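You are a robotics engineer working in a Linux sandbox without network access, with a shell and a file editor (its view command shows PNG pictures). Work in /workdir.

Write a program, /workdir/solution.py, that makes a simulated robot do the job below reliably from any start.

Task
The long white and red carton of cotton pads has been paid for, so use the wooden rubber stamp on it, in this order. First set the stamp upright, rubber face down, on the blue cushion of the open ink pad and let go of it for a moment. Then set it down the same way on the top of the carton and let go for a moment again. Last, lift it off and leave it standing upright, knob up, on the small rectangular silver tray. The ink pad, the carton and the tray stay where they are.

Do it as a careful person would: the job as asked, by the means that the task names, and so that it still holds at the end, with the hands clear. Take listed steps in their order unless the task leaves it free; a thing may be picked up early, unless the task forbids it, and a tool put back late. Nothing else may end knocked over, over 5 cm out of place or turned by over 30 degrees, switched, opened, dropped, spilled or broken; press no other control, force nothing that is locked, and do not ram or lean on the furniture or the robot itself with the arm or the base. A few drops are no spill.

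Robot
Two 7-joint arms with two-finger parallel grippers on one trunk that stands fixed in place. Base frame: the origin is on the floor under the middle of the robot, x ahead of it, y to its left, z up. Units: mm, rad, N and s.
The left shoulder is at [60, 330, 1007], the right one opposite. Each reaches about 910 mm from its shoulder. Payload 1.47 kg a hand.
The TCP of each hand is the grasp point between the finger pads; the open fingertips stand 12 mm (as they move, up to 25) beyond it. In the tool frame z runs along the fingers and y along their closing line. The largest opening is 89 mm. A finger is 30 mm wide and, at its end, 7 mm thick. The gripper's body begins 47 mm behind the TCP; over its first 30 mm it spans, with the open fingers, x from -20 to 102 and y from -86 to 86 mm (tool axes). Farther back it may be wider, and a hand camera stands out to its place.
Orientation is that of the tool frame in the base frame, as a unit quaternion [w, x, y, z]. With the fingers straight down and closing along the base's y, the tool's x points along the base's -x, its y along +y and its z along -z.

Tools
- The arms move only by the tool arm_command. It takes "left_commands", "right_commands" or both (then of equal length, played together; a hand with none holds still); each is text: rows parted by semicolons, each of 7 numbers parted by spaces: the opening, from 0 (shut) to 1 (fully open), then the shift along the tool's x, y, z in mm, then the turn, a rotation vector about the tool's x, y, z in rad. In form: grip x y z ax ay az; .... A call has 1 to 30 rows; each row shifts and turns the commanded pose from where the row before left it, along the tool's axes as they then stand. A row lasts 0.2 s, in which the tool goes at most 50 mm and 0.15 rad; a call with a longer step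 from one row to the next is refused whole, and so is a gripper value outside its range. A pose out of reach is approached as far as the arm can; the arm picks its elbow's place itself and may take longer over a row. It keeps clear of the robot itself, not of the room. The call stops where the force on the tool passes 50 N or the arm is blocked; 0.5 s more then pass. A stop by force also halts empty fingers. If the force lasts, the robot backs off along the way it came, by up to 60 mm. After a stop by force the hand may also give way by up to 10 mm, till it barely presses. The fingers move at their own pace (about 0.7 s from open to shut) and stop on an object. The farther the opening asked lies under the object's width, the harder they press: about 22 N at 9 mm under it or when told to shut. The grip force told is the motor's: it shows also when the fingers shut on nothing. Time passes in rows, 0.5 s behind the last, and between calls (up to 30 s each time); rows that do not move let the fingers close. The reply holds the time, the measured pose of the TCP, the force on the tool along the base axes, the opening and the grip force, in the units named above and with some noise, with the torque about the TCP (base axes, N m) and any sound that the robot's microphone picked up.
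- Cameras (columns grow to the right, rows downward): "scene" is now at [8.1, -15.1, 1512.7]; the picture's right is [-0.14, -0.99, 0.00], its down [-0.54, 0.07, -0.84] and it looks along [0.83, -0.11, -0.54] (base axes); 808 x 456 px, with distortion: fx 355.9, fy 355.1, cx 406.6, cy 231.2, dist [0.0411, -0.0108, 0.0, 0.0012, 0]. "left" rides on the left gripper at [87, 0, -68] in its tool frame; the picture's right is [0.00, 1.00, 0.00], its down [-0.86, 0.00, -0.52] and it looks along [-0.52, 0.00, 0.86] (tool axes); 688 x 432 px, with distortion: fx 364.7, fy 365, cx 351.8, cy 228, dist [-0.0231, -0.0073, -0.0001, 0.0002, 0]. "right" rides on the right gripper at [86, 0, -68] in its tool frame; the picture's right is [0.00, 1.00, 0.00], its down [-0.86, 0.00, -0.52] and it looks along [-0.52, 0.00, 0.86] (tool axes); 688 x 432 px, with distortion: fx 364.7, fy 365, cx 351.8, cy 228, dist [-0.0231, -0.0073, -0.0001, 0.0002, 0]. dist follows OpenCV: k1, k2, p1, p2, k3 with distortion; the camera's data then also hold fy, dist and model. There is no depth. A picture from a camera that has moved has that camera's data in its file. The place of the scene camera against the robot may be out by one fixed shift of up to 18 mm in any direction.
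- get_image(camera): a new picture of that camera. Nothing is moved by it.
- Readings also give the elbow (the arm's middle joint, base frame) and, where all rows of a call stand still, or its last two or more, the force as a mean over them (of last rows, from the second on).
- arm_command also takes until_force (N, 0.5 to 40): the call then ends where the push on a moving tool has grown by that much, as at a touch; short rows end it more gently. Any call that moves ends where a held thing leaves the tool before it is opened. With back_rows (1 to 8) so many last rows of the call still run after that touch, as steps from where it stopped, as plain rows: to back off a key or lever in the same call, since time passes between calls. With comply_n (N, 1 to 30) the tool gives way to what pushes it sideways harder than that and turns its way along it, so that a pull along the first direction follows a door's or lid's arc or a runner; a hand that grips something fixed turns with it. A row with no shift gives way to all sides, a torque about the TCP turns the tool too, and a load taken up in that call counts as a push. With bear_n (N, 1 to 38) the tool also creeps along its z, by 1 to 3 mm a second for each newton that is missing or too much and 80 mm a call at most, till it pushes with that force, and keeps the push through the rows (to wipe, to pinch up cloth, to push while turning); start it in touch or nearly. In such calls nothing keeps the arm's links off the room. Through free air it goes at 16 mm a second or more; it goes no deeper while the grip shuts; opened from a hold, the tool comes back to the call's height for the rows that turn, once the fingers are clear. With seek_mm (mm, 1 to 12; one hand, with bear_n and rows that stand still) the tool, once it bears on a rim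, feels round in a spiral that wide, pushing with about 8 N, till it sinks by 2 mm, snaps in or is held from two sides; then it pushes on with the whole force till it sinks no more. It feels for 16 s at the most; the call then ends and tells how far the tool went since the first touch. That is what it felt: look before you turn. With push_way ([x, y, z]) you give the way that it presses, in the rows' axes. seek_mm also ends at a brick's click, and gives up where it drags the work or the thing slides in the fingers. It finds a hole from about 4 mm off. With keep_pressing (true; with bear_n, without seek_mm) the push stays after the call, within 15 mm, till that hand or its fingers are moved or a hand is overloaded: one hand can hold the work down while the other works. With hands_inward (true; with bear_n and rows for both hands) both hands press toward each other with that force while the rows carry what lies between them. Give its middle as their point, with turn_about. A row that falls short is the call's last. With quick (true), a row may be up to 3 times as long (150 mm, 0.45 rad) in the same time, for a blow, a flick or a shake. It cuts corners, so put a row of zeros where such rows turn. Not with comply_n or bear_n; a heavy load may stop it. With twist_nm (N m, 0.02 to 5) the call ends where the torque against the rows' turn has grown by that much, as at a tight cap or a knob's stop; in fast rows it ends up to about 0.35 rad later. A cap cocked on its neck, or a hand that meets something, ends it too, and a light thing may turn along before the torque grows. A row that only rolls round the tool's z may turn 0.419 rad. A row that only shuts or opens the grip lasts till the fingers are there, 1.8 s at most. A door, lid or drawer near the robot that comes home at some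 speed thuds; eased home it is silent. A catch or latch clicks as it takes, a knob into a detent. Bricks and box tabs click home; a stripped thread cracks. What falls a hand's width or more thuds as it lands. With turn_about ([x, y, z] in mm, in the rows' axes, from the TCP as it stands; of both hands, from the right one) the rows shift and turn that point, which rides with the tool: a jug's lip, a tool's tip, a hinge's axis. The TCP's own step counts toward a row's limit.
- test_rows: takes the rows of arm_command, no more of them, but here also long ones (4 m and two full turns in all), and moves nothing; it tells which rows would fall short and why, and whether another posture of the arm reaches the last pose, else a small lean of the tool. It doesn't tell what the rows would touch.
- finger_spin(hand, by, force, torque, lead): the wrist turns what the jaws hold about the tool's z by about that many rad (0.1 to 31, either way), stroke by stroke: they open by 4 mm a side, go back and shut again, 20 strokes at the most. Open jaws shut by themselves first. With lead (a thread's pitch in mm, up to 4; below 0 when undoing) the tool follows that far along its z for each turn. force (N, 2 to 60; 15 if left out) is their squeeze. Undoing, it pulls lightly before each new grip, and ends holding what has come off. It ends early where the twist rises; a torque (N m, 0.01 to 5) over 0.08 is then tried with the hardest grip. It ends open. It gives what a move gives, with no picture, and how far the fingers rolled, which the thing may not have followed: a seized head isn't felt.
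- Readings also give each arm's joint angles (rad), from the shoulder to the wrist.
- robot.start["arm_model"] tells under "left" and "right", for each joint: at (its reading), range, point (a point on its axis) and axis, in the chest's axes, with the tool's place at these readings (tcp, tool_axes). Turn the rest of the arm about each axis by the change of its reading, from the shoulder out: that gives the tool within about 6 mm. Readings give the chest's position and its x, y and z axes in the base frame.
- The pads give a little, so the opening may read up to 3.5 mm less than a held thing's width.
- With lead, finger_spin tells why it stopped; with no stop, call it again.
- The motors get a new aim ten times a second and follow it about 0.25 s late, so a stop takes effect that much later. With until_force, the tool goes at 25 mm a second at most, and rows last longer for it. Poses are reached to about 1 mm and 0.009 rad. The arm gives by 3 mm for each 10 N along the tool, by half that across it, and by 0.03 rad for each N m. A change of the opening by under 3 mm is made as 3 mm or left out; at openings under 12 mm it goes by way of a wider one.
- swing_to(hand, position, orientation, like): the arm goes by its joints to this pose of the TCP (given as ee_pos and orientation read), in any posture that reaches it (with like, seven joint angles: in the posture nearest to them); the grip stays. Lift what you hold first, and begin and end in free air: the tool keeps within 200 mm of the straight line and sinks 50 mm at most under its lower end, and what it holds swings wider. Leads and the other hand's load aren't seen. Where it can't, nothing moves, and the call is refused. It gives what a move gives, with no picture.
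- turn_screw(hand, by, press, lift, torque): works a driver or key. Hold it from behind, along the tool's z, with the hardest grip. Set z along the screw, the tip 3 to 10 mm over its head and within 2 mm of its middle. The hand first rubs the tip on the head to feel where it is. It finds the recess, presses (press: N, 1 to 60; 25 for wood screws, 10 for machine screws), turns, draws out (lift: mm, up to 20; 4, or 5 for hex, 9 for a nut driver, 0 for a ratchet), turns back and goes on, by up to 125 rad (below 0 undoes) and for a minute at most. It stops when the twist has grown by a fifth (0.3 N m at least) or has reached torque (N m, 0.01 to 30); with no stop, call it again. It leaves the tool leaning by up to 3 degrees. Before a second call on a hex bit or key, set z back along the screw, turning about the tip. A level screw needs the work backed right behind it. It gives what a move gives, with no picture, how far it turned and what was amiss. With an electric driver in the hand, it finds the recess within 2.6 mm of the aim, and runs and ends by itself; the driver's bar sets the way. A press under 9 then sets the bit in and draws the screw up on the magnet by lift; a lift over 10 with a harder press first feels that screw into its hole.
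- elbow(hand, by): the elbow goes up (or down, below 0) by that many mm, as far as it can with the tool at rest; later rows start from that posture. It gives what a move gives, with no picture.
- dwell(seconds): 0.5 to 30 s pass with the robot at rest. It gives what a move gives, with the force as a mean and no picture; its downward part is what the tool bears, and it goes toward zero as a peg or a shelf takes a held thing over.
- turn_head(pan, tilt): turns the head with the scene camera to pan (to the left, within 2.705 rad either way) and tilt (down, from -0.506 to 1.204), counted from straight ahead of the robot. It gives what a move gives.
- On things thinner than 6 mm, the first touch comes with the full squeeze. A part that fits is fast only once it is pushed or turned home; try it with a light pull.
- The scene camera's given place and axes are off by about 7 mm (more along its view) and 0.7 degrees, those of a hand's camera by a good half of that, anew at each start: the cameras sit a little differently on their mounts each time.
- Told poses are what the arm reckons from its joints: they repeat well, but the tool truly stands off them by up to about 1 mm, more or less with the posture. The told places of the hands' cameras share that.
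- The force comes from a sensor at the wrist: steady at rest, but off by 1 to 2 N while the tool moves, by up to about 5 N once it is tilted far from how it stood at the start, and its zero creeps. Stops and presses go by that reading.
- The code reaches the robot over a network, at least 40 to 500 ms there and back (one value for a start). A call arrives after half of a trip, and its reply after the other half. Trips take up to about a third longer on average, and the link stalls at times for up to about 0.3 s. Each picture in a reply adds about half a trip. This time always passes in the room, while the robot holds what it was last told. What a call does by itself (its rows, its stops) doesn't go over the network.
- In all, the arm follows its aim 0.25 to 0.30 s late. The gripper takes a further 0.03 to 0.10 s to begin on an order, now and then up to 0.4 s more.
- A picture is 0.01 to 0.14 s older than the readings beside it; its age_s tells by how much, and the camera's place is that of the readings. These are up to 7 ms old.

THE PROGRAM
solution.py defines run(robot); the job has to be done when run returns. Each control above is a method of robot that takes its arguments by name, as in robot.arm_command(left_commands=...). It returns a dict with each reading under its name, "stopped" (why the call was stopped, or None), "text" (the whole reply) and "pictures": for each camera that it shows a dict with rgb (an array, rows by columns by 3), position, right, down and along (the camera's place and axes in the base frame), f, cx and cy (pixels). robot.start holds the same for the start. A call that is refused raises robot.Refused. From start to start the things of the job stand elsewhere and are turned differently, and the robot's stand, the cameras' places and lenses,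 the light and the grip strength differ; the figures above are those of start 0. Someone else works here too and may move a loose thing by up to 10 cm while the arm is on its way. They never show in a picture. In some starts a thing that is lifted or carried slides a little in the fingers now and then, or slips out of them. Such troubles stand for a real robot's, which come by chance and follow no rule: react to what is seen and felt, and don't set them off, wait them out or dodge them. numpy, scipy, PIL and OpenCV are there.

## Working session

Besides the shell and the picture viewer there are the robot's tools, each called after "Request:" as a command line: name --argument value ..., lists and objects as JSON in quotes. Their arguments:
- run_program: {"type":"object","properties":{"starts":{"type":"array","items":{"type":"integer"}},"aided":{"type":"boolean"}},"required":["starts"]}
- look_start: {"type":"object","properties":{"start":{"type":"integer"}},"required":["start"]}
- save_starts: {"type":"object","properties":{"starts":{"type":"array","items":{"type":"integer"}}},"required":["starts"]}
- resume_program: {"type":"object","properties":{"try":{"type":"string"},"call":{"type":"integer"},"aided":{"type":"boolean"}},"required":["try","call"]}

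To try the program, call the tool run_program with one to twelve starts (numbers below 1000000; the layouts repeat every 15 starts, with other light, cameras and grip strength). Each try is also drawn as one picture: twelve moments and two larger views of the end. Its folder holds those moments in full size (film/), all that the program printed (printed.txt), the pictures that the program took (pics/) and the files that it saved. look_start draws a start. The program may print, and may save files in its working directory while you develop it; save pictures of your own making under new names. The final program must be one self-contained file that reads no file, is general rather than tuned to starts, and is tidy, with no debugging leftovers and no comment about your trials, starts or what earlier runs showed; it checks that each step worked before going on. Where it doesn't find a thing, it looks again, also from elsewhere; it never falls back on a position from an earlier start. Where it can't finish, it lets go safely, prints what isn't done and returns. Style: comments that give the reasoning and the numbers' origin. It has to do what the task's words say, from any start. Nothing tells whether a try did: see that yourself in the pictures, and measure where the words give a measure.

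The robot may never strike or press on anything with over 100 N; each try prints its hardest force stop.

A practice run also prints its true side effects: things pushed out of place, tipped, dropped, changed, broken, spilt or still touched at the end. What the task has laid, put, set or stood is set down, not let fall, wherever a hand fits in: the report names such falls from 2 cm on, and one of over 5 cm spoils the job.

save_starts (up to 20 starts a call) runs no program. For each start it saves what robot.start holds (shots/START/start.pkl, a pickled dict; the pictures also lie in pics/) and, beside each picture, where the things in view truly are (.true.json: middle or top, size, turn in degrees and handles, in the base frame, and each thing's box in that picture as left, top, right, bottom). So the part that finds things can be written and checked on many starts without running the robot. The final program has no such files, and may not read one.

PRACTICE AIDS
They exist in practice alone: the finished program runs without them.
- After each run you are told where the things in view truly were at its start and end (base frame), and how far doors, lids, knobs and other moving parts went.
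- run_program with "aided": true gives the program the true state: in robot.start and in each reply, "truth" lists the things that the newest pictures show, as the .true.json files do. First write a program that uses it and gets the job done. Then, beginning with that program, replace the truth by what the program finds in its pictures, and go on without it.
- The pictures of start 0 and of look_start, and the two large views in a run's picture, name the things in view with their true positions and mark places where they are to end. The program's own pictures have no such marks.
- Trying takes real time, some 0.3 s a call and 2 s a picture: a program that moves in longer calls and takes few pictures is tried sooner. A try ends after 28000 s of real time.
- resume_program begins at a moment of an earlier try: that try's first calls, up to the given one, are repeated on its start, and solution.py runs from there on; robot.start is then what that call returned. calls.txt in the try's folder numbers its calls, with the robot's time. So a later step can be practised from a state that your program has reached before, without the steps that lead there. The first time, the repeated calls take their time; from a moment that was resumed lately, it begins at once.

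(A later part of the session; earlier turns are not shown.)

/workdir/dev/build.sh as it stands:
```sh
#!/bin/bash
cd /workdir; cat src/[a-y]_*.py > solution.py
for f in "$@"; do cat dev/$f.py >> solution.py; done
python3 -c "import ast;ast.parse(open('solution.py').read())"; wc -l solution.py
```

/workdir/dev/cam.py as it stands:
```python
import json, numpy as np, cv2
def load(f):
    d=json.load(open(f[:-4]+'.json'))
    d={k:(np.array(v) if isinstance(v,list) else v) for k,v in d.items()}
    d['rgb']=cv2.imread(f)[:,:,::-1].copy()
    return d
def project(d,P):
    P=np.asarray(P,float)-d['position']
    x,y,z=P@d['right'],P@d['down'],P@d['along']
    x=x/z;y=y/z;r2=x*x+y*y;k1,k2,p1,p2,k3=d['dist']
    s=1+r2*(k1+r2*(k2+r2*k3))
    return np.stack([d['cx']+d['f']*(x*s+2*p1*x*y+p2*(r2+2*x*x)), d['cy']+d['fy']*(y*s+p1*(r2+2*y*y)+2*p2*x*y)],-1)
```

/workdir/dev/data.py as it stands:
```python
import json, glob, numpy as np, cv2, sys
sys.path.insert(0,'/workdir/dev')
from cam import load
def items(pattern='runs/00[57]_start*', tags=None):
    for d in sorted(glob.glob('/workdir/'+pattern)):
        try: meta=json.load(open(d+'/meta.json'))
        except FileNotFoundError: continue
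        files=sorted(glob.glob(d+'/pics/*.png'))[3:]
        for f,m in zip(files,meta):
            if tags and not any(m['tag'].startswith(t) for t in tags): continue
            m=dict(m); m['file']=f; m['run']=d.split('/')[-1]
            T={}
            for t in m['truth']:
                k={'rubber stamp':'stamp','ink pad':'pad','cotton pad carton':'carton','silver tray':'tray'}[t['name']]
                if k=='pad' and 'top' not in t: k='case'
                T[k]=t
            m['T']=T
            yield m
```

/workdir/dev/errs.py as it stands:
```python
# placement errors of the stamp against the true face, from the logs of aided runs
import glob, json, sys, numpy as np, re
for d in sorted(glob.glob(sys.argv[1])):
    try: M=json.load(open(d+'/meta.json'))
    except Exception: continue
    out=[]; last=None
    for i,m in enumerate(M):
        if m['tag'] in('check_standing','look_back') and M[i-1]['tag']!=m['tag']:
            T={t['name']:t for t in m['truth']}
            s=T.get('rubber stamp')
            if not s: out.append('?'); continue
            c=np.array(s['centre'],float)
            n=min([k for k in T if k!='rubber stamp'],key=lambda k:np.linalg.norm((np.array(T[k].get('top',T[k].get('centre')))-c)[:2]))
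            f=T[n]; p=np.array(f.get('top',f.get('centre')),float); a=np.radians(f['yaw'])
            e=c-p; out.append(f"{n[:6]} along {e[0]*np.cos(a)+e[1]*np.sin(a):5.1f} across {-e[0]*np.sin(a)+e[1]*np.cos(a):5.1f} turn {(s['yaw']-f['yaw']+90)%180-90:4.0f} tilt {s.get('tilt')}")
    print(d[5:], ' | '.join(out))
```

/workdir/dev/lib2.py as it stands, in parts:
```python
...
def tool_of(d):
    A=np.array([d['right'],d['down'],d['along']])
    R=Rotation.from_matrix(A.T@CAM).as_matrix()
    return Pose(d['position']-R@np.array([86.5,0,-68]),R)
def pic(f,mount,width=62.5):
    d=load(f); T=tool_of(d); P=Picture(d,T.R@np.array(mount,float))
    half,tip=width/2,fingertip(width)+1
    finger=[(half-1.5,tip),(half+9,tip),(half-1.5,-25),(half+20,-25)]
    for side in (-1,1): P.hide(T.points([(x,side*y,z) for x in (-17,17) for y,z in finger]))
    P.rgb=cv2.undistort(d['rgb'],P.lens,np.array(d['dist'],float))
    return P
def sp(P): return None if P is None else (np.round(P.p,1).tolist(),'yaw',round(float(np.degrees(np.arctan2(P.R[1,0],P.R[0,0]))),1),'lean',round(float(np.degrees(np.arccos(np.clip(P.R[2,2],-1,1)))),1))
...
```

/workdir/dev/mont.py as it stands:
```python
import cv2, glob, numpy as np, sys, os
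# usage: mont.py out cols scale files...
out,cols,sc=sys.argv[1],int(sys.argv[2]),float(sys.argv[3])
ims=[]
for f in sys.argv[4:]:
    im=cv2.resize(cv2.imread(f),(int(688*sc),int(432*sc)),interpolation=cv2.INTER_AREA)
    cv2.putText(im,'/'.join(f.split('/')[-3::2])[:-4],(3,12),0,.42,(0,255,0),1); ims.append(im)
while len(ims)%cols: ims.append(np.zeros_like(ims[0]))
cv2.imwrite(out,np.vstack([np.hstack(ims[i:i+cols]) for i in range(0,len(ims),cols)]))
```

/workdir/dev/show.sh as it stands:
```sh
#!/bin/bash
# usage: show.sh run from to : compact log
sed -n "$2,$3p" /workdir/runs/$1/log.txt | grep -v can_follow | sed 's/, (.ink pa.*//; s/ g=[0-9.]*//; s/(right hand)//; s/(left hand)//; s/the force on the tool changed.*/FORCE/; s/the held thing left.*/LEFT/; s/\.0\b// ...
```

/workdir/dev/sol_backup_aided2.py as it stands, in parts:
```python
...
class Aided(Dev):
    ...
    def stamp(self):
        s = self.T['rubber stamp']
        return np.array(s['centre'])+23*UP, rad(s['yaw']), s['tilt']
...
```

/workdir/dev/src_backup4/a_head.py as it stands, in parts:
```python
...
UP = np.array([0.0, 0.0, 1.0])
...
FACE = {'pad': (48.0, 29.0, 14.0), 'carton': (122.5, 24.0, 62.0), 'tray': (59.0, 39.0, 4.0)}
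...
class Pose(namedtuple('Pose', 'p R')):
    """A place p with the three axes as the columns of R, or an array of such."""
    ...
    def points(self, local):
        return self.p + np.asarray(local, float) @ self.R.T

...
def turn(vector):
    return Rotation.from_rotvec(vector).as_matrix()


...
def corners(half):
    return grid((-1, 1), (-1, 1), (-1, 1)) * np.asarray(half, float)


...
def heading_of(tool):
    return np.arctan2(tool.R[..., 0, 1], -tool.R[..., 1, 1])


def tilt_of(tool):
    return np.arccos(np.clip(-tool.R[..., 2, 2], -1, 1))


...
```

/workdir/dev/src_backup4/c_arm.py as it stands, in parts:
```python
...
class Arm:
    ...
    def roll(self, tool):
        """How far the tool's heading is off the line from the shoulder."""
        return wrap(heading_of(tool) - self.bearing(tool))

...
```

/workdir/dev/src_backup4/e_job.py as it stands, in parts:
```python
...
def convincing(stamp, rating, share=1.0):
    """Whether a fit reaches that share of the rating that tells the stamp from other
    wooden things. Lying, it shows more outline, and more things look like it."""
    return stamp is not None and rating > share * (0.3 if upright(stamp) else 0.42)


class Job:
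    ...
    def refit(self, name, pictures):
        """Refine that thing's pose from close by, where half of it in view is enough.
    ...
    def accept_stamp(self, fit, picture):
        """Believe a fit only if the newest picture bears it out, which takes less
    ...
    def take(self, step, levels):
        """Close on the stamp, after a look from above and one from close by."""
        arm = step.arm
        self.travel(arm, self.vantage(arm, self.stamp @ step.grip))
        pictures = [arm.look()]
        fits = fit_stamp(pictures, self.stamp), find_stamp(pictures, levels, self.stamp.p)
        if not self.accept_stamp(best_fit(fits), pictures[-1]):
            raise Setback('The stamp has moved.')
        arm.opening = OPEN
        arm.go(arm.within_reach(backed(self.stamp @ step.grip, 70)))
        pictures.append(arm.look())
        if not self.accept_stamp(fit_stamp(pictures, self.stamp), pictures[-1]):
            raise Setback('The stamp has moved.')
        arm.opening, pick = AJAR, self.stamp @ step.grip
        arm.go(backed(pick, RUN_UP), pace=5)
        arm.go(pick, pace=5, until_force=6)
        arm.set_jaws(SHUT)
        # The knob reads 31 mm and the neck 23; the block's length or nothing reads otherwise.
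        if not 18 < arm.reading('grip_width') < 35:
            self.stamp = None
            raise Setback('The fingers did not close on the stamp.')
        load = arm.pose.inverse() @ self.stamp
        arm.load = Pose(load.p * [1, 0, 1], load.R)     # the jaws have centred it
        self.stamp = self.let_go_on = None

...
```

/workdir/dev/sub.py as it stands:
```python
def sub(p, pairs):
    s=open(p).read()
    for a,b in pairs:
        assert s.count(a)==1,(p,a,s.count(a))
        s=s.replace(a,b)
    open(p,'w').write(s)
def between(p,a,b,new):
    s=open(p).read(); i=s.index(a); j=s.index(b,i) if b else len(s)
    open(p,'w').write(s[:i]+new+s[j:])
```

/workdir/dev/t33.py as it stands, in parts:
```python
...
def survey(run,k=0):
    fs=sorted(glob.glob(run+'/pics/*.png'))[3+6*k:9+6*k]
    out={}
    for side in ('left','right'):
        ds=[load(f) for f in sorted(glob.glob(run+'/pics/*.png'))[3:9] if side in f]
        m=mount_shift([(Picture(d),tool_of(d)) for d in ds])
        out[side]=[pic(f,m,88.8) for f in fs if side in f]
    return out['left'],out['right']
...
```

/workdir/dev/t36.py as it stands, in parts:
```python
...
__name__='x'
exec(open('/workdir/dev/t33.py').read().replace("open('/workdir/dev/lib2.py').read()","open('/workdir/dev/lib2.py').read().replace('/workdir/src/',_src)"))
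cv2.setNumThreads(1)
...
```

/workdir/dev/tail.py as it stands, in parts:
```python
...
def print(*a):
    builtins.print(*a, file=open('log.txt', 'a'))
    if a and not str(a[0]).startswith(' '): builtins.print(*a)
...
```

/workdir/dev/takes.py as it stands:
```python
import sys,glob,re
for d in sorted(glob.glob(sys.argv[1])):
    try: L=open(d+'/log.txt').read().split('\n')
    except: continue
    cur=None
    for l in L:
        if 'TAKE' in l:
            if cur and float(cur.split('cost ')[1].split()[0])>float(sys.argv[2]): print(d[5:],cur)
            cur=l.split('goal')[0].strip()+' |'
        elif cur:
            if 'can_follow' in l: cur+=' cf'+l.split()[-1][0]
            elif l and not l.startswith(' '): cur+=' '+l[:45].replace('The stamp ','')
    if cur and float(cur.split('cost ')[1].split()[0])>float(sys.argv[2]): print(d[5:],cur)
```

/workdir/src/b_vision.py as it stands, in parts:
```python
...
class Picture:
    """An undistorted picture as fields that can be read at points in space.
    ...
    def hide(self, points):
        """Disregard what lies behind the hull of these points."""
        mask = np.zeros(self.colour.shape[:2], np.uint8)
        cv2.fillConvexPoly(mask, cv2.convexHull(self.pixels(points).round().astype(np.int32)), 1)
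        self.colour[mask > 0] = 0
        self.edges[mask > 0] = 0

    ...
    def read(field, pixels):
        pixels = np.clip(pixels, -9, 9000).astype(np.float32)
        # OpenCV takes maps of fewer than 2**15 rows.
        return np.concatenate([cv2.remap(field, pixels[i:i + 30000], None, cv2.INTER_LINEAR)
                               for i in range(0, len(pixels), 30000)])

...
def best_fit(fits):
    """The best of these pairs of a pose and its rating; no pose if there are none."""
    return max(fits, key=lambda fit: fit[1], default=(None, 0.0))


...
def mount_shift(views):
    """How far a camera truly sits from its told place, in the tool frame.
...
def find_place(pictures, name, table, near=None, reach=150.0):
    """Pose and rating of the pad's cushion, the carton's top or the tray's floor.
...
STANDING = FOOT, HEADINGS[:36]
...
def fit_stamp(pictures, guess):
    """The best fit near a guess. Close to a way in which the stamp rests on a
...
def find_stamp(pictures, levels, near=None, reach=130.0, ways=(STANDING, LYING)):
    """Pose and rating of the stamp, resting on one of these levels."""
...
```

```bash
cd /workdir; cat > dev/t37.py <<'E'
__name__='x'; exec(open('/workdir/dev/t33.py').read())
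import pickle
run='/workdir/runs/017_start114'
ds=[load(f) for f in sorted(glob.glob(run+'/pics/*.png'))[3:9] if 'left' in f]
m=mount_shift([(Picture(d),tool_of(d)) for d in ds])
for n in ('082','085','089'):
    P=pic(run+'/pics/'+n+'_left.png',m,88.8 if n=='082' else 62.5)
    a=find_stamp([P],[896.],np.array([620,50,958.]),ways=[STANDING]); print(n,sp(a[0]),round(a[1],2))
C=pickle.load(open('/workdir/dev/surveys.pkl','rb'))
for run,c in list(C.items())[14:]:
    L,R=survey(run); t=Pose(*c['places']['tray'][0]); s=''
    for P in L+R:
        P.hide(t.points(corners(np.array(FACE['tray'])*[1,1,0]+[10,10,2])))
        g,fr=find_place([P],'tray',c['table'])
        if fr>.72: s+=f' {fr:.2f}@{np.round(g.p[:2])}'
    print(run[14:],'pad',np.round(c['places']['pad'][0][0][:2]),s)
E
python3 dev/t37.py
```

```text
082 ([626.7, 61.0, 955.5], 'yaw', 135.2, 'lean', 0.0) 0.32
085 ([627.1, 61.0, 956.4], 'yaw', 137.6, 'lean', 0.0) 0.33
089 ([627.1, 61.3, 957.2], 'yaw', 137.8, 'lean', 0.0) 0.33
015_start100 pad [ 620. -103.] 
015_start101 pad [697. -61.] 
015_start102 pad [550. -73.] 
015_start103 pad [616.  -8.]  0.73@[583. -73.]
015_start104 pad [ 538. -133.] 
015_start105 pad [694.  -9.]  0.79@[711.  54.] 0.73@[715.  63.] 0.72@[714.  63.]
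015_start106 pad [629. -21.]  0.75@[645. -89.]
015_start107 pad [551. 208.] 
017_start108 pad [ 559. -202.] 
017_start109 pad [702.  94.] 
017_start110 pad [635. -50.]  0.73@[ 659. -122.]
017_start111 pad [578. -16.]  0.85@[611.  18.] 0.73@[ 663. -552.]
017_start112 pad [665. 285.]  0.73@[855. 201.]
017_start113 pad [628. -82.]  0.72@[ 594. -135.]
017_start114 pad [ 520. -112.] 
017_start121 pad [629. -23.]  0.75@[455. 570.] 0.75@[649. -95.]
```

```bash
cd /workdir; cat > /tmp/e6.py <<'E'
exec(open('dev/sub.py').read())
sub('src/e_job.py', [
('''        fits = fit_stamp(pictures, self.stamp), find_stamp(pictures, levels, self.stamp.p)
        if not self.accept_stamp(best_fit(fits), pictures[-1]):
''', '''        known, anew = fit_stamp(pictures, self.stamp), find_stamp(pictures, levels, self.stamp.p)
        if not self.accept_stamp(best_fit([known, anew]) if convincing(*anew) else known, pictures[-1]):
'''),
])
E
python3 /tmp/e6.py; dev/build.sh tail; awk 'length>120{print FILENAME": "FNR": "length}' src/*.py
```

```text
1419 solution.py
```

Request:
run_program --starts '[200,201,202,203,204,205,206,207,208,209,210,211]' --aided true

```text
start 200: the program ran to its end; ended at 189 s after 75 calls; force stops 0; side effects: none; picture: runs/018_start200/film.png
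truly, at the start (base frame, mm): rubber stamp middle [659.0, -349.0, 839.0], turned -100.0 degrees; ink pad top [632.0, -47.0, 814.0], turned -165.0 degrees; cotton pad carton middle [665.0, -606.0, 831.0], turned 53.0 degrees; silver tray top [655.0, 117.0, 804.0], turned -86.0 degrees; ink pad middle [642.0, -82.0, 808.0], turned -165.0 degrees; silver display tray middle [655.0, 117.0, 804.0], turned -86.0 degrees
truly, at the end (base frame, mm): rubber stamp middle [654.0, 119.0, 843.0], turned -85.0 degrees; ink pad top [633.0, -48.0, 814.0], turned -165.0 degrees; cotton pad carton middle [665.0, -606.0, 831.0], turned 53.0 degrees; silver tray top [655.0, 117.0, 804.0], turned -86.0 degrees
truly, parts that move: coil winder crank turns from 0 (shut) to 360 (open) degrees: 0 at the start, 0 to 0 on the way, 0 at the end; copper wire reel turns from 0 (shut) to 360 (open) degrees: 0 at the start, 0 to 0 on the way, 0 at the end
The stamp stands on the ink pad.
The stamp stands on the carton.
The stamp stands on the tray.

start 201: the program ran to its end; ended at 194 s after 83 calls; force stops 0; side effects: none; picture: runs/018_start201/film.png
truly, at the start (base frame, mm): rubber stamp middle [618.0, -351.0, 839.0], turned 43.0 degrees; ink pad top [577.0, -17.0, 814.0], turned -65.0 degrees; cotton pad carton middle [615.0, -565.0, 831.0], turned 70.0 degrees; silver tray top [618.0, 283.0, 804.0], turned -99.0 degrees; ink pad middle [610.0, -2.0, 808.0], turned -65.0 degrees
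truly, at the end (base frame, mm): rubber stamp middle [623.0, 279.0, 843.0], turned 95.0 degrees; ink pad top [577.0, -17.0, 814.0], turned -65.0 degrees; cotton pad carton middle [615.0, -564.0, 831.0], turned 70.0 degrees; silver tray top [618.0, 283.0, 804.0], turned -99.0 degrees; silver display tray middle [618.0, 283.0, 804.0], turned -99.0 degrees
truly, parts that move: spray bottle trigger turns from 0 (shut) to 20 (open) degrees: -0 at the start, -0 to -0 on the way, -0 at the end; coil winder crank turns from 0 (shut) to 360 (open) degrees: 0 at the start, 0 to 0 on the way, 0 at the end; copper wire reel turns from 0 (shut) to 360 (open) degrees: 0 at the start, 0 to 0 on the way, 0 at the end; punch case lid turns from 0 (shut) to 105 (open) degrees: -0 at the start, -0 to -0 on the way, -0 at the end
The stamp stands on the ink pad.
The stamp stands on the carton.
The stamp stands on the tray.

start 202: the program ran to its end; ended at 165 s after 75 calls; force stops 0; side effects: none; picture: runs/018_start202/film.png
truly, at the start (base frame, mm): rubber stamp middle [596.0, 13.0, 839.0], turned -38.0 degrees; ink pad top [664.0, 284.0, 814.0], turned -72.0 degrees; cotton pad carton middle [626.0, -149.0, 831.0], turned -39.0 degrees; silver tray top [669.0, 450.0, 804.0], turned 171.0 degrees; ink pad middle [698.0, 296.0, 808.0], turned -72.0 degrees
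truly, at the end (base frame, mm): rubber stamp middle [670.0, 450.0, 843.0], turned -8.0 degrees; ink pad top [664.0, 285.0, 814.0], turned -71.0 degrees; cotton pad carton middle [626.0, -149.0, 831.0], turned -39.0 degrees; silver tray top [669.0, 450.0, 804.0], turned 171.0 degrees; silver display tray middle [669.0, 450.0, 804.0], turned 171.0 degrees; ink pad middle [698.0, 296.0, 808.0], turned -71.0 degrees
The stamp stands on the ink pad.
The stamp stands on the carton.
The stamp stands on the tray.

start 203: the program ran to its end; ended at 170 s after 75 calls; force stops 0; side effects: none; picture: runs/018_start203/film.png
truly, at the start (base frame, mm): rubber stamp middle [601.0, -294.0, 839.0], turned -169.0 degrees; ink pad top [630.0, -79.0, 814.0], turned 156.0 degrees; cotton pad carton middle [645.0, -587.0, 831.0], turned -87.0 degrees; silver tray top [667.0, 152.0, 804.0], turned -90.0 degrees; ink pad middle [615.0, -112.0, 808.0], turned 156.0 degrees; silver display tray middle [667.0, 152.0, 804.0], turned -90.0 degrees
truly, at the end (base frame, mm): rubber stamp middle [664.0, 152.0, 843.0], turned 107.0 degrees; ink pad top [630.0, -79.0, 814.0], turned 156.0 degrees; cotton pad carton middle [645.0, -587.0, 831.0], turned -87.0 degrees; silver tray top [667.0, 152.0, 804.0], turned -90.0 degrees
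truly, parts that move: copper wire reel turns from 0 (shut) to 360 (open) degrees: 0 at the start, 0 to 0 on the way, 0 at the end; coil winder crank turns from 0 (shut) to 360 (open) degrees: 0 at the start, 0 to 0 on the way, 0 at the end; punch guide turns from 0 (shut) to 100 (open) degrees: -0 at the start, -0 to -0 on the way, -0 at the end; ultrasonic cleaner start key slides from 0 (shut) to 2 (open) mm: -0 at the start, -0 to -0 on the way, -0 at the end
The stamp stands on the ink pad.
The stamp stands on the carton.
The stamp stands on the tray.

start 204: the program ran to its end; ended at 211 s after 89 calls; force stops 0; side effects: none; picture: runs/018_start204/film.png
truly, at the start (base frame, mm): rubber stamp middle [697.0, -170.0, 839.0], turned -108.0 degrees; ink pad top [518.0, -113.0, 814.0], turned -81.0 degrees; cotton pad carton middle [682.0, -460.0, 831.0], turned -108.0 degrees; silver tray top [628.0, 391.0, 804.0], turned 76.0 degrees; ink pad middle [554.0, -107.0, 808.0], turned -81.0 degrees
truly, at the end (base frame, mm): rubber stamp middle [628.0, 390.0, 843.0], turned 60.0 degrees; ink pad top [519.0, -113.0, 814.0], turned -81.0 degrees; cotton pad carton middle [682.0, -460.0, 831.0], turned -108.0 degrees; silver tray top [628.0, 391.0, 804.0], turned 76.0 degrees; silver display tray middle [628.0, 391.0, 804.0], turned 76.0 degrees; spray bottle trigger middle [815.0, 611.0, 1025.0], turned to -0.0 degrees (shut 0.0, open 20.0)
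truly, parts that move: punch case lid turns from 0 (shut) to 105 (open) degrees: -0 at the start, -0 to -0 on the way, -0 at the end; coil winder crank turns from 0 (shut) to 360 (open) degrees: 0 at the start, 0 to 0 on the way, 0 at the end; copper wire reel turns from 0 (shut) to 360 (open) degrees: 0 at the start, 0 to 0 on the way, 0 at the end; spray bottle trigger turns from 0 (shut) to 20 (open) degrees: -0 at the start, -0 to -0 on the way, -0 at the end
The stamp stands on the ink pad.
The stamp stands on the carton.
The stamp stands on the tray.

start 205: the program ran to its end; ended at 180 s after 82 calls; force stops 0; side effects: none; picture: runs/018_start205/film.png
truly, at the start (base frame, mm): rubber stamp middle [564.0, -261.0, 839.0], turned 57.0 degrees; ink pad top [616.0, -103.0, 814.0], turned -105.0 degrees; cotton pad carton middle [763.0, -605.0, 831.0], turned -93.0 degrees; silver tray top [645.0, 325.0, 804.0], turned 67.0 degrees; ink pad middle [651.0, -112.0, 808.0], turned -105.0 degrees; silver display tray middle [645.0, 325.0, 804.0], turned 67.0 degrees
truly, at the end (base frame, mm): rubber stamp middle [641.0, 314.0, 843.0], turned -139.0 degrees; ink pad top [616.0, -103.0, 814.0], turned -105.0 degrees; cotton pad carton middle [763.0, -605.0, 831.0], turned -93.0 degrees; silver tray top [645.0, 325.0, 804.0], turned 67.0 degrees; silver display tray middle [645.0, 325.0, 804.0], turned 67.0 degrees
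truly, parts that move: coil winder crank turns from 0 (shut) to 360 (open) degrees: 0 at the start, 0 to 0 on the way, 0 at the end; copper wire reel turns from 0 (shut) to 360 (open) degrees: 0 at the start, 0 to 0 on the way, 0 at the end; punch guide turns from 0 (shut) to 100 (open) degrees: -0 at the start, -0 to -0 on the way, -0 at the end; hole press ram slides from 0 (shut) to 28 (open) mm: 0 at the start, 0 to 0 on the way, 0 at the end; hole press lever turns from 0 (shut) to 123 (open) degrees: -0 at the start, -0 to -0 on the way, -0 at the end; punch case lid turns from 0 (shut) to 105 (open) degrees: -0 at the start, -0 to -0 on the way, -0 at the end
The stamp stands on the ink pad.
The stamp stands on the carton.
The stamp stands on the tray.

start 206: the program ran to its end; ended at 170 s after 74 calls; force stops 0; side effects: none; picture: runs/018_start206/film.png
truly, at the start (base frame, mm): rubber stamp middle [614.0, -212.0, 839.0], turned -74.0 degrees; ink pad top [696.0, -61.0, 814.0], turned 92.0 degrees; cotton pad carton middle [768.0, -315.0, 831.0], turned -74.0 degrees; silver tray top [650.0, 189.0, 804.0], turned 164.0 degrees; silver display tray middle [650.0, 189.0, 804.0], turned 164.0 degrees; ink pad middle [660.0, -62.0, 808.0], turned 92.0 degrees
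truly, at the end (base frame, mm): rubber stamp middle [646.0, 181.0, 843.0], turned -16.0 degrees; ink pad top [697.0, -62.0, 814.0], turned 92.0 degrees; cotton pad carton middle [768.0, -315.0, 831.0], turned -74.0 degrees; silver tray top [650.0, 189.0, 804.0], turned 164.0 degrees
The stamp stands on the ink pad.
The stamp stands on the carton.
The stamp stands on the tray.

start 207: the program ran to its end; ended at 214 s after 96 calls; force stops 0; side effects: none; picture: runs/018_start207/film.png
truly, at the start (base frame, mm): rubber stamp middle [696.0, -108.0, 839.0], turned -13.0 degrees; ink pad top [552.0, -73.0, 814.0], turned -173.0 degrees; cotton pad carton middle [664.0, -509.0, 831.0], turned -98.0 degrees; silver tray top [633.0, 306.0, 804.0], turned 102.0 degrees; ink pad middle [557.0, -109.0, 808.0], turned -173.0 degrees
truly, at the end (base frame, mm): rubber stamp middle [637.0, 305.0, 843.0], turned 115.0 degrees; ink pad top [552.0, -73.0, 814.0], turned -173.0 degrees; cotton pad carton middle [664.0, -509.0, 831.0], turned -98.0 degrees; silver tray top [633.0, 306.0, 804.0], turned 102.0 degrees; silver display tray middle [633.0, 306.0, 804.0], turned 102.0 degrees
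truly, parts that move: spray bottle trigger turns from 0 (shut) to 20 (open) degrees: -0 at the start, -0 to -0 on the way, -0 at the end; coil winder crank turns from 0 (shut) to 360 (open) degrees: 0 at the start, 0 to 0 on the way, 0 at the end; punch case lid turns from 0 (shut) to 105 (open) degrees: -0 at the start, -0 to -0 on the way, -0 at the end; punch guide turns from 0 (shut) to 100 (open) degrees: -0 at the start, -0 to -0 on the way, -0 at the end; copper wire reel turns from 0 (shut) to 360 (open) degrees: 0 at the start, 0 to 0 on the way, 0 at the end
The stamp stands on the ink pad.
The stamp stands on the carton.
The stamp has slipped out of the right hand.
The stamp stands on the tray.

start 208: the program ran to its end; ended at 237 s after 110 calls; force stops 0; side effects: none; picture: runs/018_start208/film.png
truly, at the start (base frame, mm): rubber stamp middle [710.0, -269.0, 839.0], turned -26.0 degrees; ink pad top [616.0, -10.0, 814.0], turned 155.0 degrees; cotton pad carton middle [629.0, -343.0, 831.0], turned 1.0 degrees; silver tray top [603.0, 181.0, 804.0], turned -107.0 degrees; silver display tray middle [603.0, 181.0, 804.0], turned -107.0 degrees; ink pad middle [601.0, -43.0, 808.0], turned 155.0 degrees
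truly, at the end (base frame, mm): rubber stamp middle [600.0, 183.0, 843.0], turned -121.0 degrees; ink pad top [616.0, -10.0, 814.0], turned 155.0 degrees; cotton pad carton middle [629.0, -343.0, 831.0], turned 1.0 degrees; silver tray top [603.0, 181.0, 804.0], turned -107.0 degrees; silver display tray middle [603.0, 181.0, 804.0], turned -107.0 degrees
truly, parts that move: copper wire reel turns from 0 (shut) to 360 (open) degrees: 0 at the start, 0 to 0 on the way, 0 at the end; punch case lid turns from 0 (shut) to 105 (open) degrees: -0 at the start, -0 to -0 on the way, -0 at the end
The stamp stands on the ink pad.
The stamp stands on the carton.
The stamp has slipped out of the right hand.
The stamp has slipped out of the right hand.
The stamp stands on the tray.

start 209: the program ran to its end; ended at 176 s after 74 calls; force stops 0; side effects: none; picture: runs/018_start209/film.png
truly, at the start (base frame, mm): rubber stamp middle [660.0, -169.0, 839.0], turned 171.0 degrees; ink pad top [539.0, -131.0, 814.0], turned -172.0 degrees; cotton pad carton middle [601.0, -404.0, 831.0], turned -131.0 degrees; silver tray top [644.0, 141.0, 804.0], turned 130.0 degrees; ink pad middle [544.0, -167.0, 808.0], turned -172.0 degrees
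truly, at the end (base frame, mm): rubber stamp middle [646.0, 142.0, 843.0], turned -65.0 degrees; ink pad top [539.0, -131.0, 814.0], turned -172.0 degrees; cotton pad carton middle [601.0, -404.0, 831.0], turned -131.0 degrees; silver tray top [644.0, 141.0, 804.0], turned 130.0 degrees; ink pad middle [544.0, -167.0, 808.0], turned -172.0 degrees
truly, parts that move: coil winder crank turns from 0 (shut) to 360 (open) degrees: 0 at the start, 0 to 0 on the way, 0 at the end; copper wire reel turns from 0 (shut) to 360 (open) degrees: 0 at the start, 0 to 0 on the way, 0 at the end; punch case lid turns from 0 (shut) to 105 (open) degrees: -0 at the start, -0 to -0 on the way, -0 at the end
The stamp stands on the ink pad.
The stamp stands on the carton.
The stamp stands on the tray.

start 210: the program ran to its end; ended at 507 s after 241 calls; force stops 0; side effects: none; picture: runs/018_start210/film.png
truly, at the start (base frame, mm): rubber stamp middle [758.0, -297.0, 839.0], turned 78.0 degrees; ink pad top [694.0, -6.0, 814.0], turned -16.0 degrees; cotton pad carton middle [645.0, -417.0, 831.0], turned -68.0 degrees; silver tray top [772.0, 187.0, 804.0], turned 13.0 degrees; ink pad middle [704.0, 29.0, 808.0], turned -16.0 degrees; silver display tray middle [772.0, 187.0, 804.0], turned 13.0 degrees
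truly, at the end (base frame, mm): rubber stamp middle [774.0, 186.0, 843.0], turned -150.0 degrees; ink pad top [694.0, -6.0, 814.0], turned -16.0 degrees; cotton pad carton middle [645.0, -417.0, 831.0], turned -68.0 degrees; silver tray top [772.0, 187.0, 804.0], turned 13.0 degrees
truly, parts that move: coil winder crank turns from 0 (shut) to 360 (open) degrees: 0 at the start, 0 to 0 on the way, 0 at the end; copper wire reel turns from 0 (shut) to 360 (open) degrees: 0 at the start, 0 to 0 on the way, 0 at the end; punch case lid turns from 0 (shut) to 105 (open) degrees: -0 at the start, -0 to -0 on the way, -0 at the end
The stamp stands on the ink pad.
The stamp has slipped out of the right hand.
The right arm refused a move: it found no way there; nothing moved
The right hand did not arrive: stopped in row 9 (right hand): the force on the tool changed by as much as was asked; the commanded pose now lies on the row's line, as far along as the tool got.
The right arm refused a move: it found no way there; nothing moved
The right arm refused a move: it found no way there; nothing moved
The stamp has slipped out of the right hand.
The stamp stands on the carton.
The stamp does not stand well on the tray.
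The stamp stands on the tray.

start 211: the program ran to its end; ended at 186 s after 74 calls; force stops 0; side effects: none; picture: runs/018_start211/film.png
truly, at the start (base frame, mm): rubber stamp middle [663.0, -254.0, 839.0], turned 21.0 degrees; ink pad top [628.0, -23.0, 814.0], turned -166.0 degrees; cotton pad carton middle [773.0, -473.0, 831.0], turned -85.0 degrees; silver tray top [719.0, 146.0, 804.0], turned -90.0 degrees; ink pad middle [637.0, -58.0, 808.0], turned -166.0 degrees; silver display tray middle [719.0, 146.0, 804.0], turned -90.0 degrees
truly, at the end (base frame, mm): rubber stamp middle [722.0, 137.0, 843.0], turned -77.0 degrees; ink pad top [628.0, -23.0, 814.0], turned -166.0 degrees; cotton pad carton middle [773.0, -473.0, 831.0], turned -85.0 degrees; silver tray top [719.0, 146.0, 804.0], turned -90.0 degrees
truly, parts that move: spray bottle trigger turns from 0 (shut) to 20 (open) degrees: -0 at the start, -0 to -0 on the way, -0 at the end; coil winder crank turns from 0 (shut) to 360 (open) degrees: 0 at the start, 0 to 0 on the way, 0 at the end; copper wire reel turns from 0 (shut) to 360 (open) degrees: 0 at the start, 0 to 0 on the way, 0 at the end; punch case lid turns from 0 (shut) to 105 (open) degrees: -0 at the start, -0 to -0 on the way, -0 at the end
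The stamp stands on the ink pad.
The stamp stands on the carton.
The stamp stands on the tray.
```

```bash
cd /workdir; python3 dev/errs.py 'runs/018*' | cut -c1-200; python3 dev/takes.py 'runs/018*' 5.5; grep -h "refit" runs/018*/log.txt | awk '{print $2,$3,$4}' | sort -k3 -n | head -8; grep -n "TAKE\|^The" runs/018_start210/log.txt | cut -c1-150
```

```text
018_start200 ink pa along  -1.8 across -33.7 turn  -11 tilt 0 | cotton along  -0.8 across  -0.6 turn    1 tilt 0 | silver along  -2.1 across  -0.9 turn    1 tilt 0
018_start201 ink pa along  -0.8 across -34.9 turn  -12 tilt 0 | cotton along   1.3 across  -0.6 turn   -1 tilt 0 | silver along   3.2 across   5.6 turn   14 tilt 0
018_start202 ink pa along  -0.0 across -35.7 turn   12 tilt 0 | cotton along   0.5 across  -2.2 turn    0 tilt 0 | silver along  -1.0 across  -0.2 turn    1 tilt 0
018_start203 ink pa along   1.4 across -37.7 turn   12 tilt 0 | cotton along   1.0 across  -0.1 turn    0 tilt 0 | silver along  -0.0 across  -3.0 turn   17 tilt 0
018_start204 ink pa along   0.5 across -35.5 turn    0 tilt 0 | cotton along   0.6 across   1.3 turn   -1 tilt 0 | silver along  -1.0 across  -0.2 turn  -16 tilt 0
018_start205 ink pa along  -1.4 across -33.5 turn    0 tilt 0 | cotton along  -1.9 across  -2.1 turn    0 tilt 0 | silver along -11.7 across  -0.6 turn  -26 tilt 0
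018_start206 ink pa along   1.7 across -38.1 turn    1 tilt 0 | cotton along   0.3 across   1.0 turn    0 tilt 0 | silver along   1.6 across   8.8 turn    0 tilt 0
018_start207 ink pa along  -1.0 across -33.1 turn   -2 tilt 0 | cotton along  -1.4 across   2.8 turn   -4 tilt 0 | silver along  -1.8 across  -3.7 turn   13 tilt 0
018_start208 ink pa along   3.4 across -40.4 turn  -14 tilt 0 | cotton along  -0.1 across  -3.0 turn    2 tilt 0 | silver along  -1.0 across  -3.5 turn  -14 tilt 0
018_start209 ink pa along  -1.0 across -36.2 turn    0 tilt 0 | cotton along  -0.7 across   0.8 turn    0 tilt 0 | silver along  -0.5 across  -2.2 turn  -15 tilt 0
018_start210 ink pa along  -0.5 across -34.5 turn   -8 tilt 0 | cotton along -25.8 across  -2.5 turn   -8 tilt 0 | silver along  -7.6 across  16.1 turn  -13 tilt 11 | silver along   1.7 across  -1.4 t
018_start211 ink pa along  -2.1 across -38.8 turn    1 tilt 0 | cotton along   3.7 across  -3.3 turn   -6 tilt 0 | silver along   9.0 across   3.0 turn   13 tilt 0
018_start204 TAKE right cost 8.3 tilt 88/88 roll 12/36 | cfT
018_start205 TAKE right cost 5.6 tilt 52/52 roll -49/13 | cfT cfT cfT stands on the tray.
018_start207 TAKE right cost 10.0 tilt 16/74 roll -123/-22 | cfT stands on the tray.
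018_start208 TAKE right cost 10.2 tilt 16/74 roll 130/-47 | has slipped out of the right hand.
018_start210 TAKE right cost 13.4 tilt 5/95 roll -108/31 | The right arm refused a move: it found no way cfT
018_start210 TAKE right cost 14.7 tilt 0/90 roll -110/31 | The right hand did not arrive: stopped in row
018_start210 TAKE right cost 14.3 tilt 5/95 roll -99/31 | The right arm refused a move: it found no way cfT
018_start210 TAKE right cost 16.3 tilt 5/95 roll -99/31 | The right arm refused a move: it found no way cfT
018_start210 TAKE right cost 15.5 tilt 5/95 roll -113/28 | has slipped out of the right hand.
018_start210 TAKE right cost 12.5 tilt 5/95 roll 49/28 | stands on the carton.
carton False 0.48
tray False 0.52
tray False 0.61
tray False 0.63
tray False 0.63
tray False 0.63
tray False 0.64
tray False 0.66
22:  TAKE right cost 1.0 tilt 15/15 roll -33/16 goal ([693.4, -5.7, 876.7], 'yaw', 152.4, 'lean', 0.0)
49:The stamp stands on the ink pad.
50:  TAKE right cost 0.5 tilt 15/15 roll 3/-6 goal ([643.6, -416.0, 924.7], 'yaw', 112.0, 'lean', 0.0)
64:The stamp has slipped out of the right hand.
77:  TAKE right cost 13.4 tilt 5/95 roll -108/31 goal ([644.3, -416.2, 924.7], 'yaw', 111.9, 'lean', 0.0)
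91:The right arm refused a move: it found no way there; nothing moved
112:  TAKE right cost 14.7 tilt 0/90 roll -110/31 goal ([644.1, -416.3, 924.7], 'yaw', 111.9, 'lean', 0.0)
122:The right hand did not arrive: stopped in row 9 (right hand): the force on the tool changed by as much as was asked; the commanded pose now lies o
130:  TAKE right cost 14.3 tilt 5/95 roll -99/31 goal ([644.1, -416.2, 924.7], 'yaw', 111.9, 'lean', 0.0)
144:The right arm refused a move: it found no way there; nothing moved
165:  TAKE right cost 16.3 tilt 5/95 roll -99/31 goal ([643.9, -416.0, 924.7], 'yaw', 111.9, 'lean', 0.0)
179:The right arm refused a move: it found no way there; nothing moved
200:  TAKE right cost 15.5 tilt 5/95 roll -113/28 goal ([632.9, -388.4, 924.7], 'yaw', 111.9, 'lean', 0.0)
212:The stamp has slipped out of the right hand.
225:  TAKE right cost 12.5 tilt 5/95 roll 49/28 goal ([632.9, -388.4, 924.7], 'yaw', 111.9, 'lean', 0.0)
252:The stamp stands on the carton.
253:  TAKE right cost 4.5 tilt 52/52 roll -24/9 goal ([757.9, 183.9, 866.7], 'yaw', 178.4, 'lean', 0.0)
290:The stamp does not stand well on the tray.
297:  TAKE left cost 1.9 tilt 15/21 roll -9/18 goal ([771.4, 188.3, 866.7], 'yaw', -153.4, 'lean', 0.0)
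324:The stamp stands on the tray.
```

```bash
cd /workdir; dev/show.sh 018_start210 84 91 q; echo; dev/show.sh 018_start210 113 122; echo; dev/show.sh 018_start210 259 290 | grep -v "accept\|find_stamp"; grep -c "refit.*False" runs/01[0-38]*/log.txt | grep -v ":0"
```

```text
     accept ([714.4,-287.9,816.7],'yaw',-15.6,'lean',90) 0.71 0.69
   131.7 r arm_c3  p=[715.1,-284.2,884] h-106 t5 F=[0.5,0,0.3] w=48 q=[0.1,0.76,-0.01,1.18,-0.08,1.23,1.97] 
   134.8 r arm_c12 ['until_force'] p=[713.5,-289.5,828.5] h-106 t5 F=[0.3,0.1,0] w=48 q=[0.1,0.81,-0.02,1.25,-0.07,1.12,1.96] 
   136.1 r arm_c1  p=[713.8,-289.8,829.1] h-106 t5 F=[0.3,0.1,0.4] w=31.4 q=[0.1,0.81,-0.02,1.25,-0.07,1.12,1.96] 
   138 r arm_c6  p=[714.1,-289.9,891] h-106 t5 F=[0.9,-0.3,-0.4] w=31.4 q=[0.1,0.76,-0.03,1.17,-0.06,1.25,1.95] 
   140 r arm_c6  p=[693.8,-291.2,1050.7] h-106 t5 F=[0.5,-0.1,-0.2] w=31.4 q=[0.11,0.72,-0.04,0.77,-0.05,1.69,1.92] 
   140 r swing1  p=[693.8,-291.2,1050.7] h-106 t5 F=[0.5,-0.1,-0.2] w=31.4 q=[0.11,0.72,-0.04,0.77,-0.05,1.69,1.92] 
The right arm refused a move: it found no way there; nothing moved

   183.6 r swing1  p=[716.1,-261.7,1020.9] h-104 t0 F=[0.8,-0.2,0] w=62.4 
   pic 26 take [('rubber',[721,-267,816],164,89)
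     find_stamp (1,([715.7,-287.4,816.9],'yaw',-15.5,'lean',90),0.64) 1.7s
     accept ([715.7,-287.5,817.1],'yaw',-15.5,'lean',90) 0.64 0.64
   187.5 r arm_c5  p=[722.9,-260.4,899.5] h-105 t0 F=[0.5,-0.3,0.1] w=62.4 
   pic 27 take [('rubber',[721,-267,816],164,89)
     accept ([715.4,-287.5,816.3],'yaw',-15.5,'lean',90) 0.7 0.69
   189.9 r arm_c4  p=[722.7,-260.8,882.6] h-106 t0 F=[0.6,-0.4,0.1] w=47.7 
   192.3 r arm_c11 ['until_force'] p=[723.5,-260.6,852] h-105 t0 F=[0.7,-0.3,-0.1] w=47.7 ["stopped in row 9 : FORCE
The right hand did not arrive: stopped in row 9 : FORCE

   pic 53 take [('rubber',[633,-394,901],104,0)
   416.4 r arm_c4  p=[597.2,-373.8,948.5] h-29 t52 F=[1,2,-1.4] w=47.7 
   419.5 r arm_c12 ['until_force'] p=[634.9,-394.2,913.5] h-29 t52 F=[1.2,2.1,-1.1] w=47.7 
   420.8 r arm_c1  p=[635.2,-394.7,914] h-29 t52 F=[1.3,2,0.8] w=30.7 
   422.2 r arm_c4  p=[634.6,-394.9,952.1] h-29 t52 F=[1,2.1,-2.1] w=30.7 
   429.1 r arm_c30  p=[747.2,138.5,907.6] h40 t50 F=[-0.2,0.4,-1.6] w=30.4 
   430.2 r arm_c2  p=[758,185.1,900.9] h46 t52 F=[-0.1,-0.1,-1.5] w=30.4 
   pic 54 deliver [('rubber',[761,194,872],-178,20)
     refit tray False 0.63 [-2.1,3.6,0] [770.4,190.9,804.7]
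   431.8 r arm_c3  p=[757.9,184.7,930] h46 t52 F=[0,0.1,-1.8] w=30.4 
   434.4 r arm_c5  p=[708.5,110.4,1030.6] h46 t31 F=[-0.2,-0.2,-1.6] w=29.4 
   pic 55 look_aside [('rubber',[703,113,1006],-179,16)
     refit tray True 1.07 [0.1,-0.2,0] [772.6,187,804.7]
   436.5 r arm_c1  p=[708.4,110.5,1030.8] h46 t31 F=[-0.2,-0.3,-1.5] w=29.4 
   438.5 r arm_c5  p=[757.4,183.5,930.8] h46 t51 F=[0.1,0.1,-2] w=29.4 
   440.7 r arm_c8 ['until_force'] p=[758.4,184.3,894.4] h46 t52 F=[-0.1,0.1,-1.6] w=29.4 
   445.4 r arm_c28 ['until_force'] p=[759,184.6,869.4] h46 t52 F=[0.4,0.3,-0.4] w=29.4 ["stopped in row 19 : FORCE
   447.6 r arm_c8 ['bear_n'] p=[759.3,184.5,869.1] h46 t52 F=[0.1,0.1,3] w=29.4 
   449.1 r arm_c1  p=[759.3,184.4,869.1] h46 t52 F=[0.1,0.1,-1.2] w=62.4 
   451.3 r dwell1  p=[759.3,184.4,869.2] h46 t52 F=[0.1,0.1,-1.3] w=62.4 
   452.9 r arm_c4  p=[720.1,144.9,907.7] h46 t52 F=[0.1,0,-1.3] w=62.4 
   pic 56 look_back [('rubber',[761,201,845],-180,11)
   455.3 r arm_c7  p=[676.9,98.7,1020.3] h46 t52 F=[-0.2,0,-1.6] w=62.4 
   pic 57 look_back [('rubber',[761,201,845],-180,11)
     refit tray False 0.66 [2.7,2,0] [775.3,189.1,804.7]
     find_place ('tray',2,([720.6,51.2,806.7],'yaw',164.3,'lean',0),0.7) 0.6s
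The stamp does not stand well on the tray.
runs/010_start10/log.txt:1
runs/010_start3/log.txt:1
runs/010_start4/log.txt:6
runs/010_start5/log.txt:1
runs/011_start13/log.txt:1
runs/011_start14/log.txt:1
runs/011_start2/log.txt:1
runs/011_start8/log.txt:1
runs/012_start19/log.txt:1
runs/012_start2/log.txt:1
runs/012_start24/log.txt:1
runs/013_start24/log.txt:1
runs/013_start25/log.txt:1
runs/013_start26/log.txt:3
runs/013_start27/log.txt:2
runs/013_start28/log.txt:1
runs/013_start30/log.txt:1
runs/013_start31/log.txt:1
runs/013_start33/log.txt:1
runs/018_start200/log.txt:1
runs/018_start201/log.txt:2
runs/018_start205/log.txt:1
runs/018_start207/log.txt:1
runs/018_start210/log.txt:3
runs/018_start211/log.txt:1
```

```bash
cd /workdir; cat > dev/t38.py <<'E'
exec(open('/workdir/dev/lib2.py').read())
from data import items
n=0
for m in items('runs/01[0-368]_start*',('deliver',)):
    if m['load'] is None or 'stamp' not in m['T']: continue
    n+=1
    tool=Pose(np.array(m['pos']),Rotation.from_quat(np.roll(m['quat'],-1)).as_matrix())
    S=tool@Pose(np.array(m['load'][0]),np.array(m['load'][1])); t=m['T']['stamp']
    e=np.array(t['centre'])-S.points([0,0,-23]); h=heading_of(tool)
    e=turn(-h*UP)@e; yaw=(t['yaw']-np.degrees(np.arctan2(S.R[1,0],S.R[0,0]))+90)%180-90
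    if (t.get('tilt') or 0)>3 or np.abs(e).max()>4:
        print(m['file'][14:-4].replace('/pics',''),'t%.0f'%np.degrees(tilt_of(tool)),'blockyaw %.0f'%((np.degrees(np.arctan2(S.R[1,0],S.R[0,0])-h)+90)%180-90),'e',np.round(e),'tilt',t.get('tilt'),'dyaw %.0f'%yaw,'w',m['width'])
print(n)
E
python3 dev/t38.py
```

```text
010_start3/025_right t15 blockyaw 21 e [-1. -0. -1.] tilt 4 dyaw 1 w 30.4
010_start3/075_right t52 blockyaw 69 e [-0. -2.  3.] tilt 11 dyaw -1 w 30.4
010_start4/024_right t30 blockyaw 23 e [ -1.  -1. -13.] tilt 5 dyaw 5 w 30.8
010_start4/308_right t80 blockyaw 0 e [ 1.  1. -1.] tilt 4 dyaw -2 w 31.2
010_start5/026_right t15 blockyaw -60 e [-1. -3.  1.] tilt 6 dyaw -1 w 30.4
011_start8/121_right t30 blockyaw 84 e [-1.  3.  4.] tilt 4 dyaw -1 w 30.4
013_start25/055_right t30 blockyaw 87 e [-1. -2.  0.] tilt 6 dyaw -0 w 30.5
013_start27/085_right t15 blockyaw -46 e [-0.  2.  3.] tilt 5 dyaw 1 w 30.2
013_start33/135_right t22 blockyaw 76 e [-1.  3.  2.] tilt 9 dyaw 1 w 30.4
013_start33/158_right t15 blockyaw 85 e [-2.  2.  2.] tilt 9 dyaw -1 w 30.4
013_start33/181_right t52 blockyaw 70 e [ 0. -1. -2.] tilt 4 dyaw -1 w 30.0
018_start201/083_right t52 blockyaw 58 e [-1. -3.  2.] tilt 4 dyaw -0 w 30.4
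018_start202/030_left t15 blockyaw -27 e [ 0. -1. -5.] tilt 1 dyaw 0 w 30.8
018_start209/081_right t23 blockyaw 69 e [1. 1. 6.] tilt 0 dyaw -1 w 30.4
018_start210/233_right t52 blockyaw -48 e [  9.   4. -12.] tilt 20 dyaw 4 w 30.4
018_start211/056_right t23 blockyaw -54 e [ 1. -2.  2.] tilt 4 dyaw -4 w 30.8
018_start211/081_right t45 blockyaw 78 e [-1. -1.  1.] tilt 9 dyaw 1 w 30.4
111
```

```bash
cd /workdir; for f in runs/01[38]*/log.txt; do awk -v f=${f:5:12} '/^   pic/{tag=$3;n=$2} /refit.*False/{print f,n,tag,$2,$4}' $f; done; python3 dev/mont.py /tmp/m.png 3 0.7 runs/018_start210/pics/233_right.png runs/018_start211/pics/081_right.png runs/010_start3/pics/075_right.png runs/013_start33/pics/158_right.png runs/018_start201/pics/083_right.png runs/018_start211/pics/056_right.png
```

```text
013_start24/ 18 look_back pad 0.61
013_start25/ 16 deliver carton 0.67
013_start26/ 18 look_back pad 0.51
013_start26/ 21 deliver carton 0.2
013_start26/ 22 look_aside carton 0.0
013_start27/ 18 look_back pad 0.57
013_start27/ 28 look_back tray 0.69
013_start28/ 18 look_back pad 0.5
013_start30/ 18 look_back pad 0.57
013_start31/ 24 look_back pad 0.6
013_start33/ 43 deliver tray 0.64
018_start200 23 look_back tray 0.75
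018_start201 21 deliver tray 0.64
018_start201 24 look_back tray 0.63
018_start205 21 deliver tray 0.63
018_start207 28 look_back tray 0.52
018_start210 51 look_back carton 0.48
018_start210 54 deliver tray 0.63
018_start210 57 look_back tray 0.66
018_start211 23 look_back tray 0.61
```

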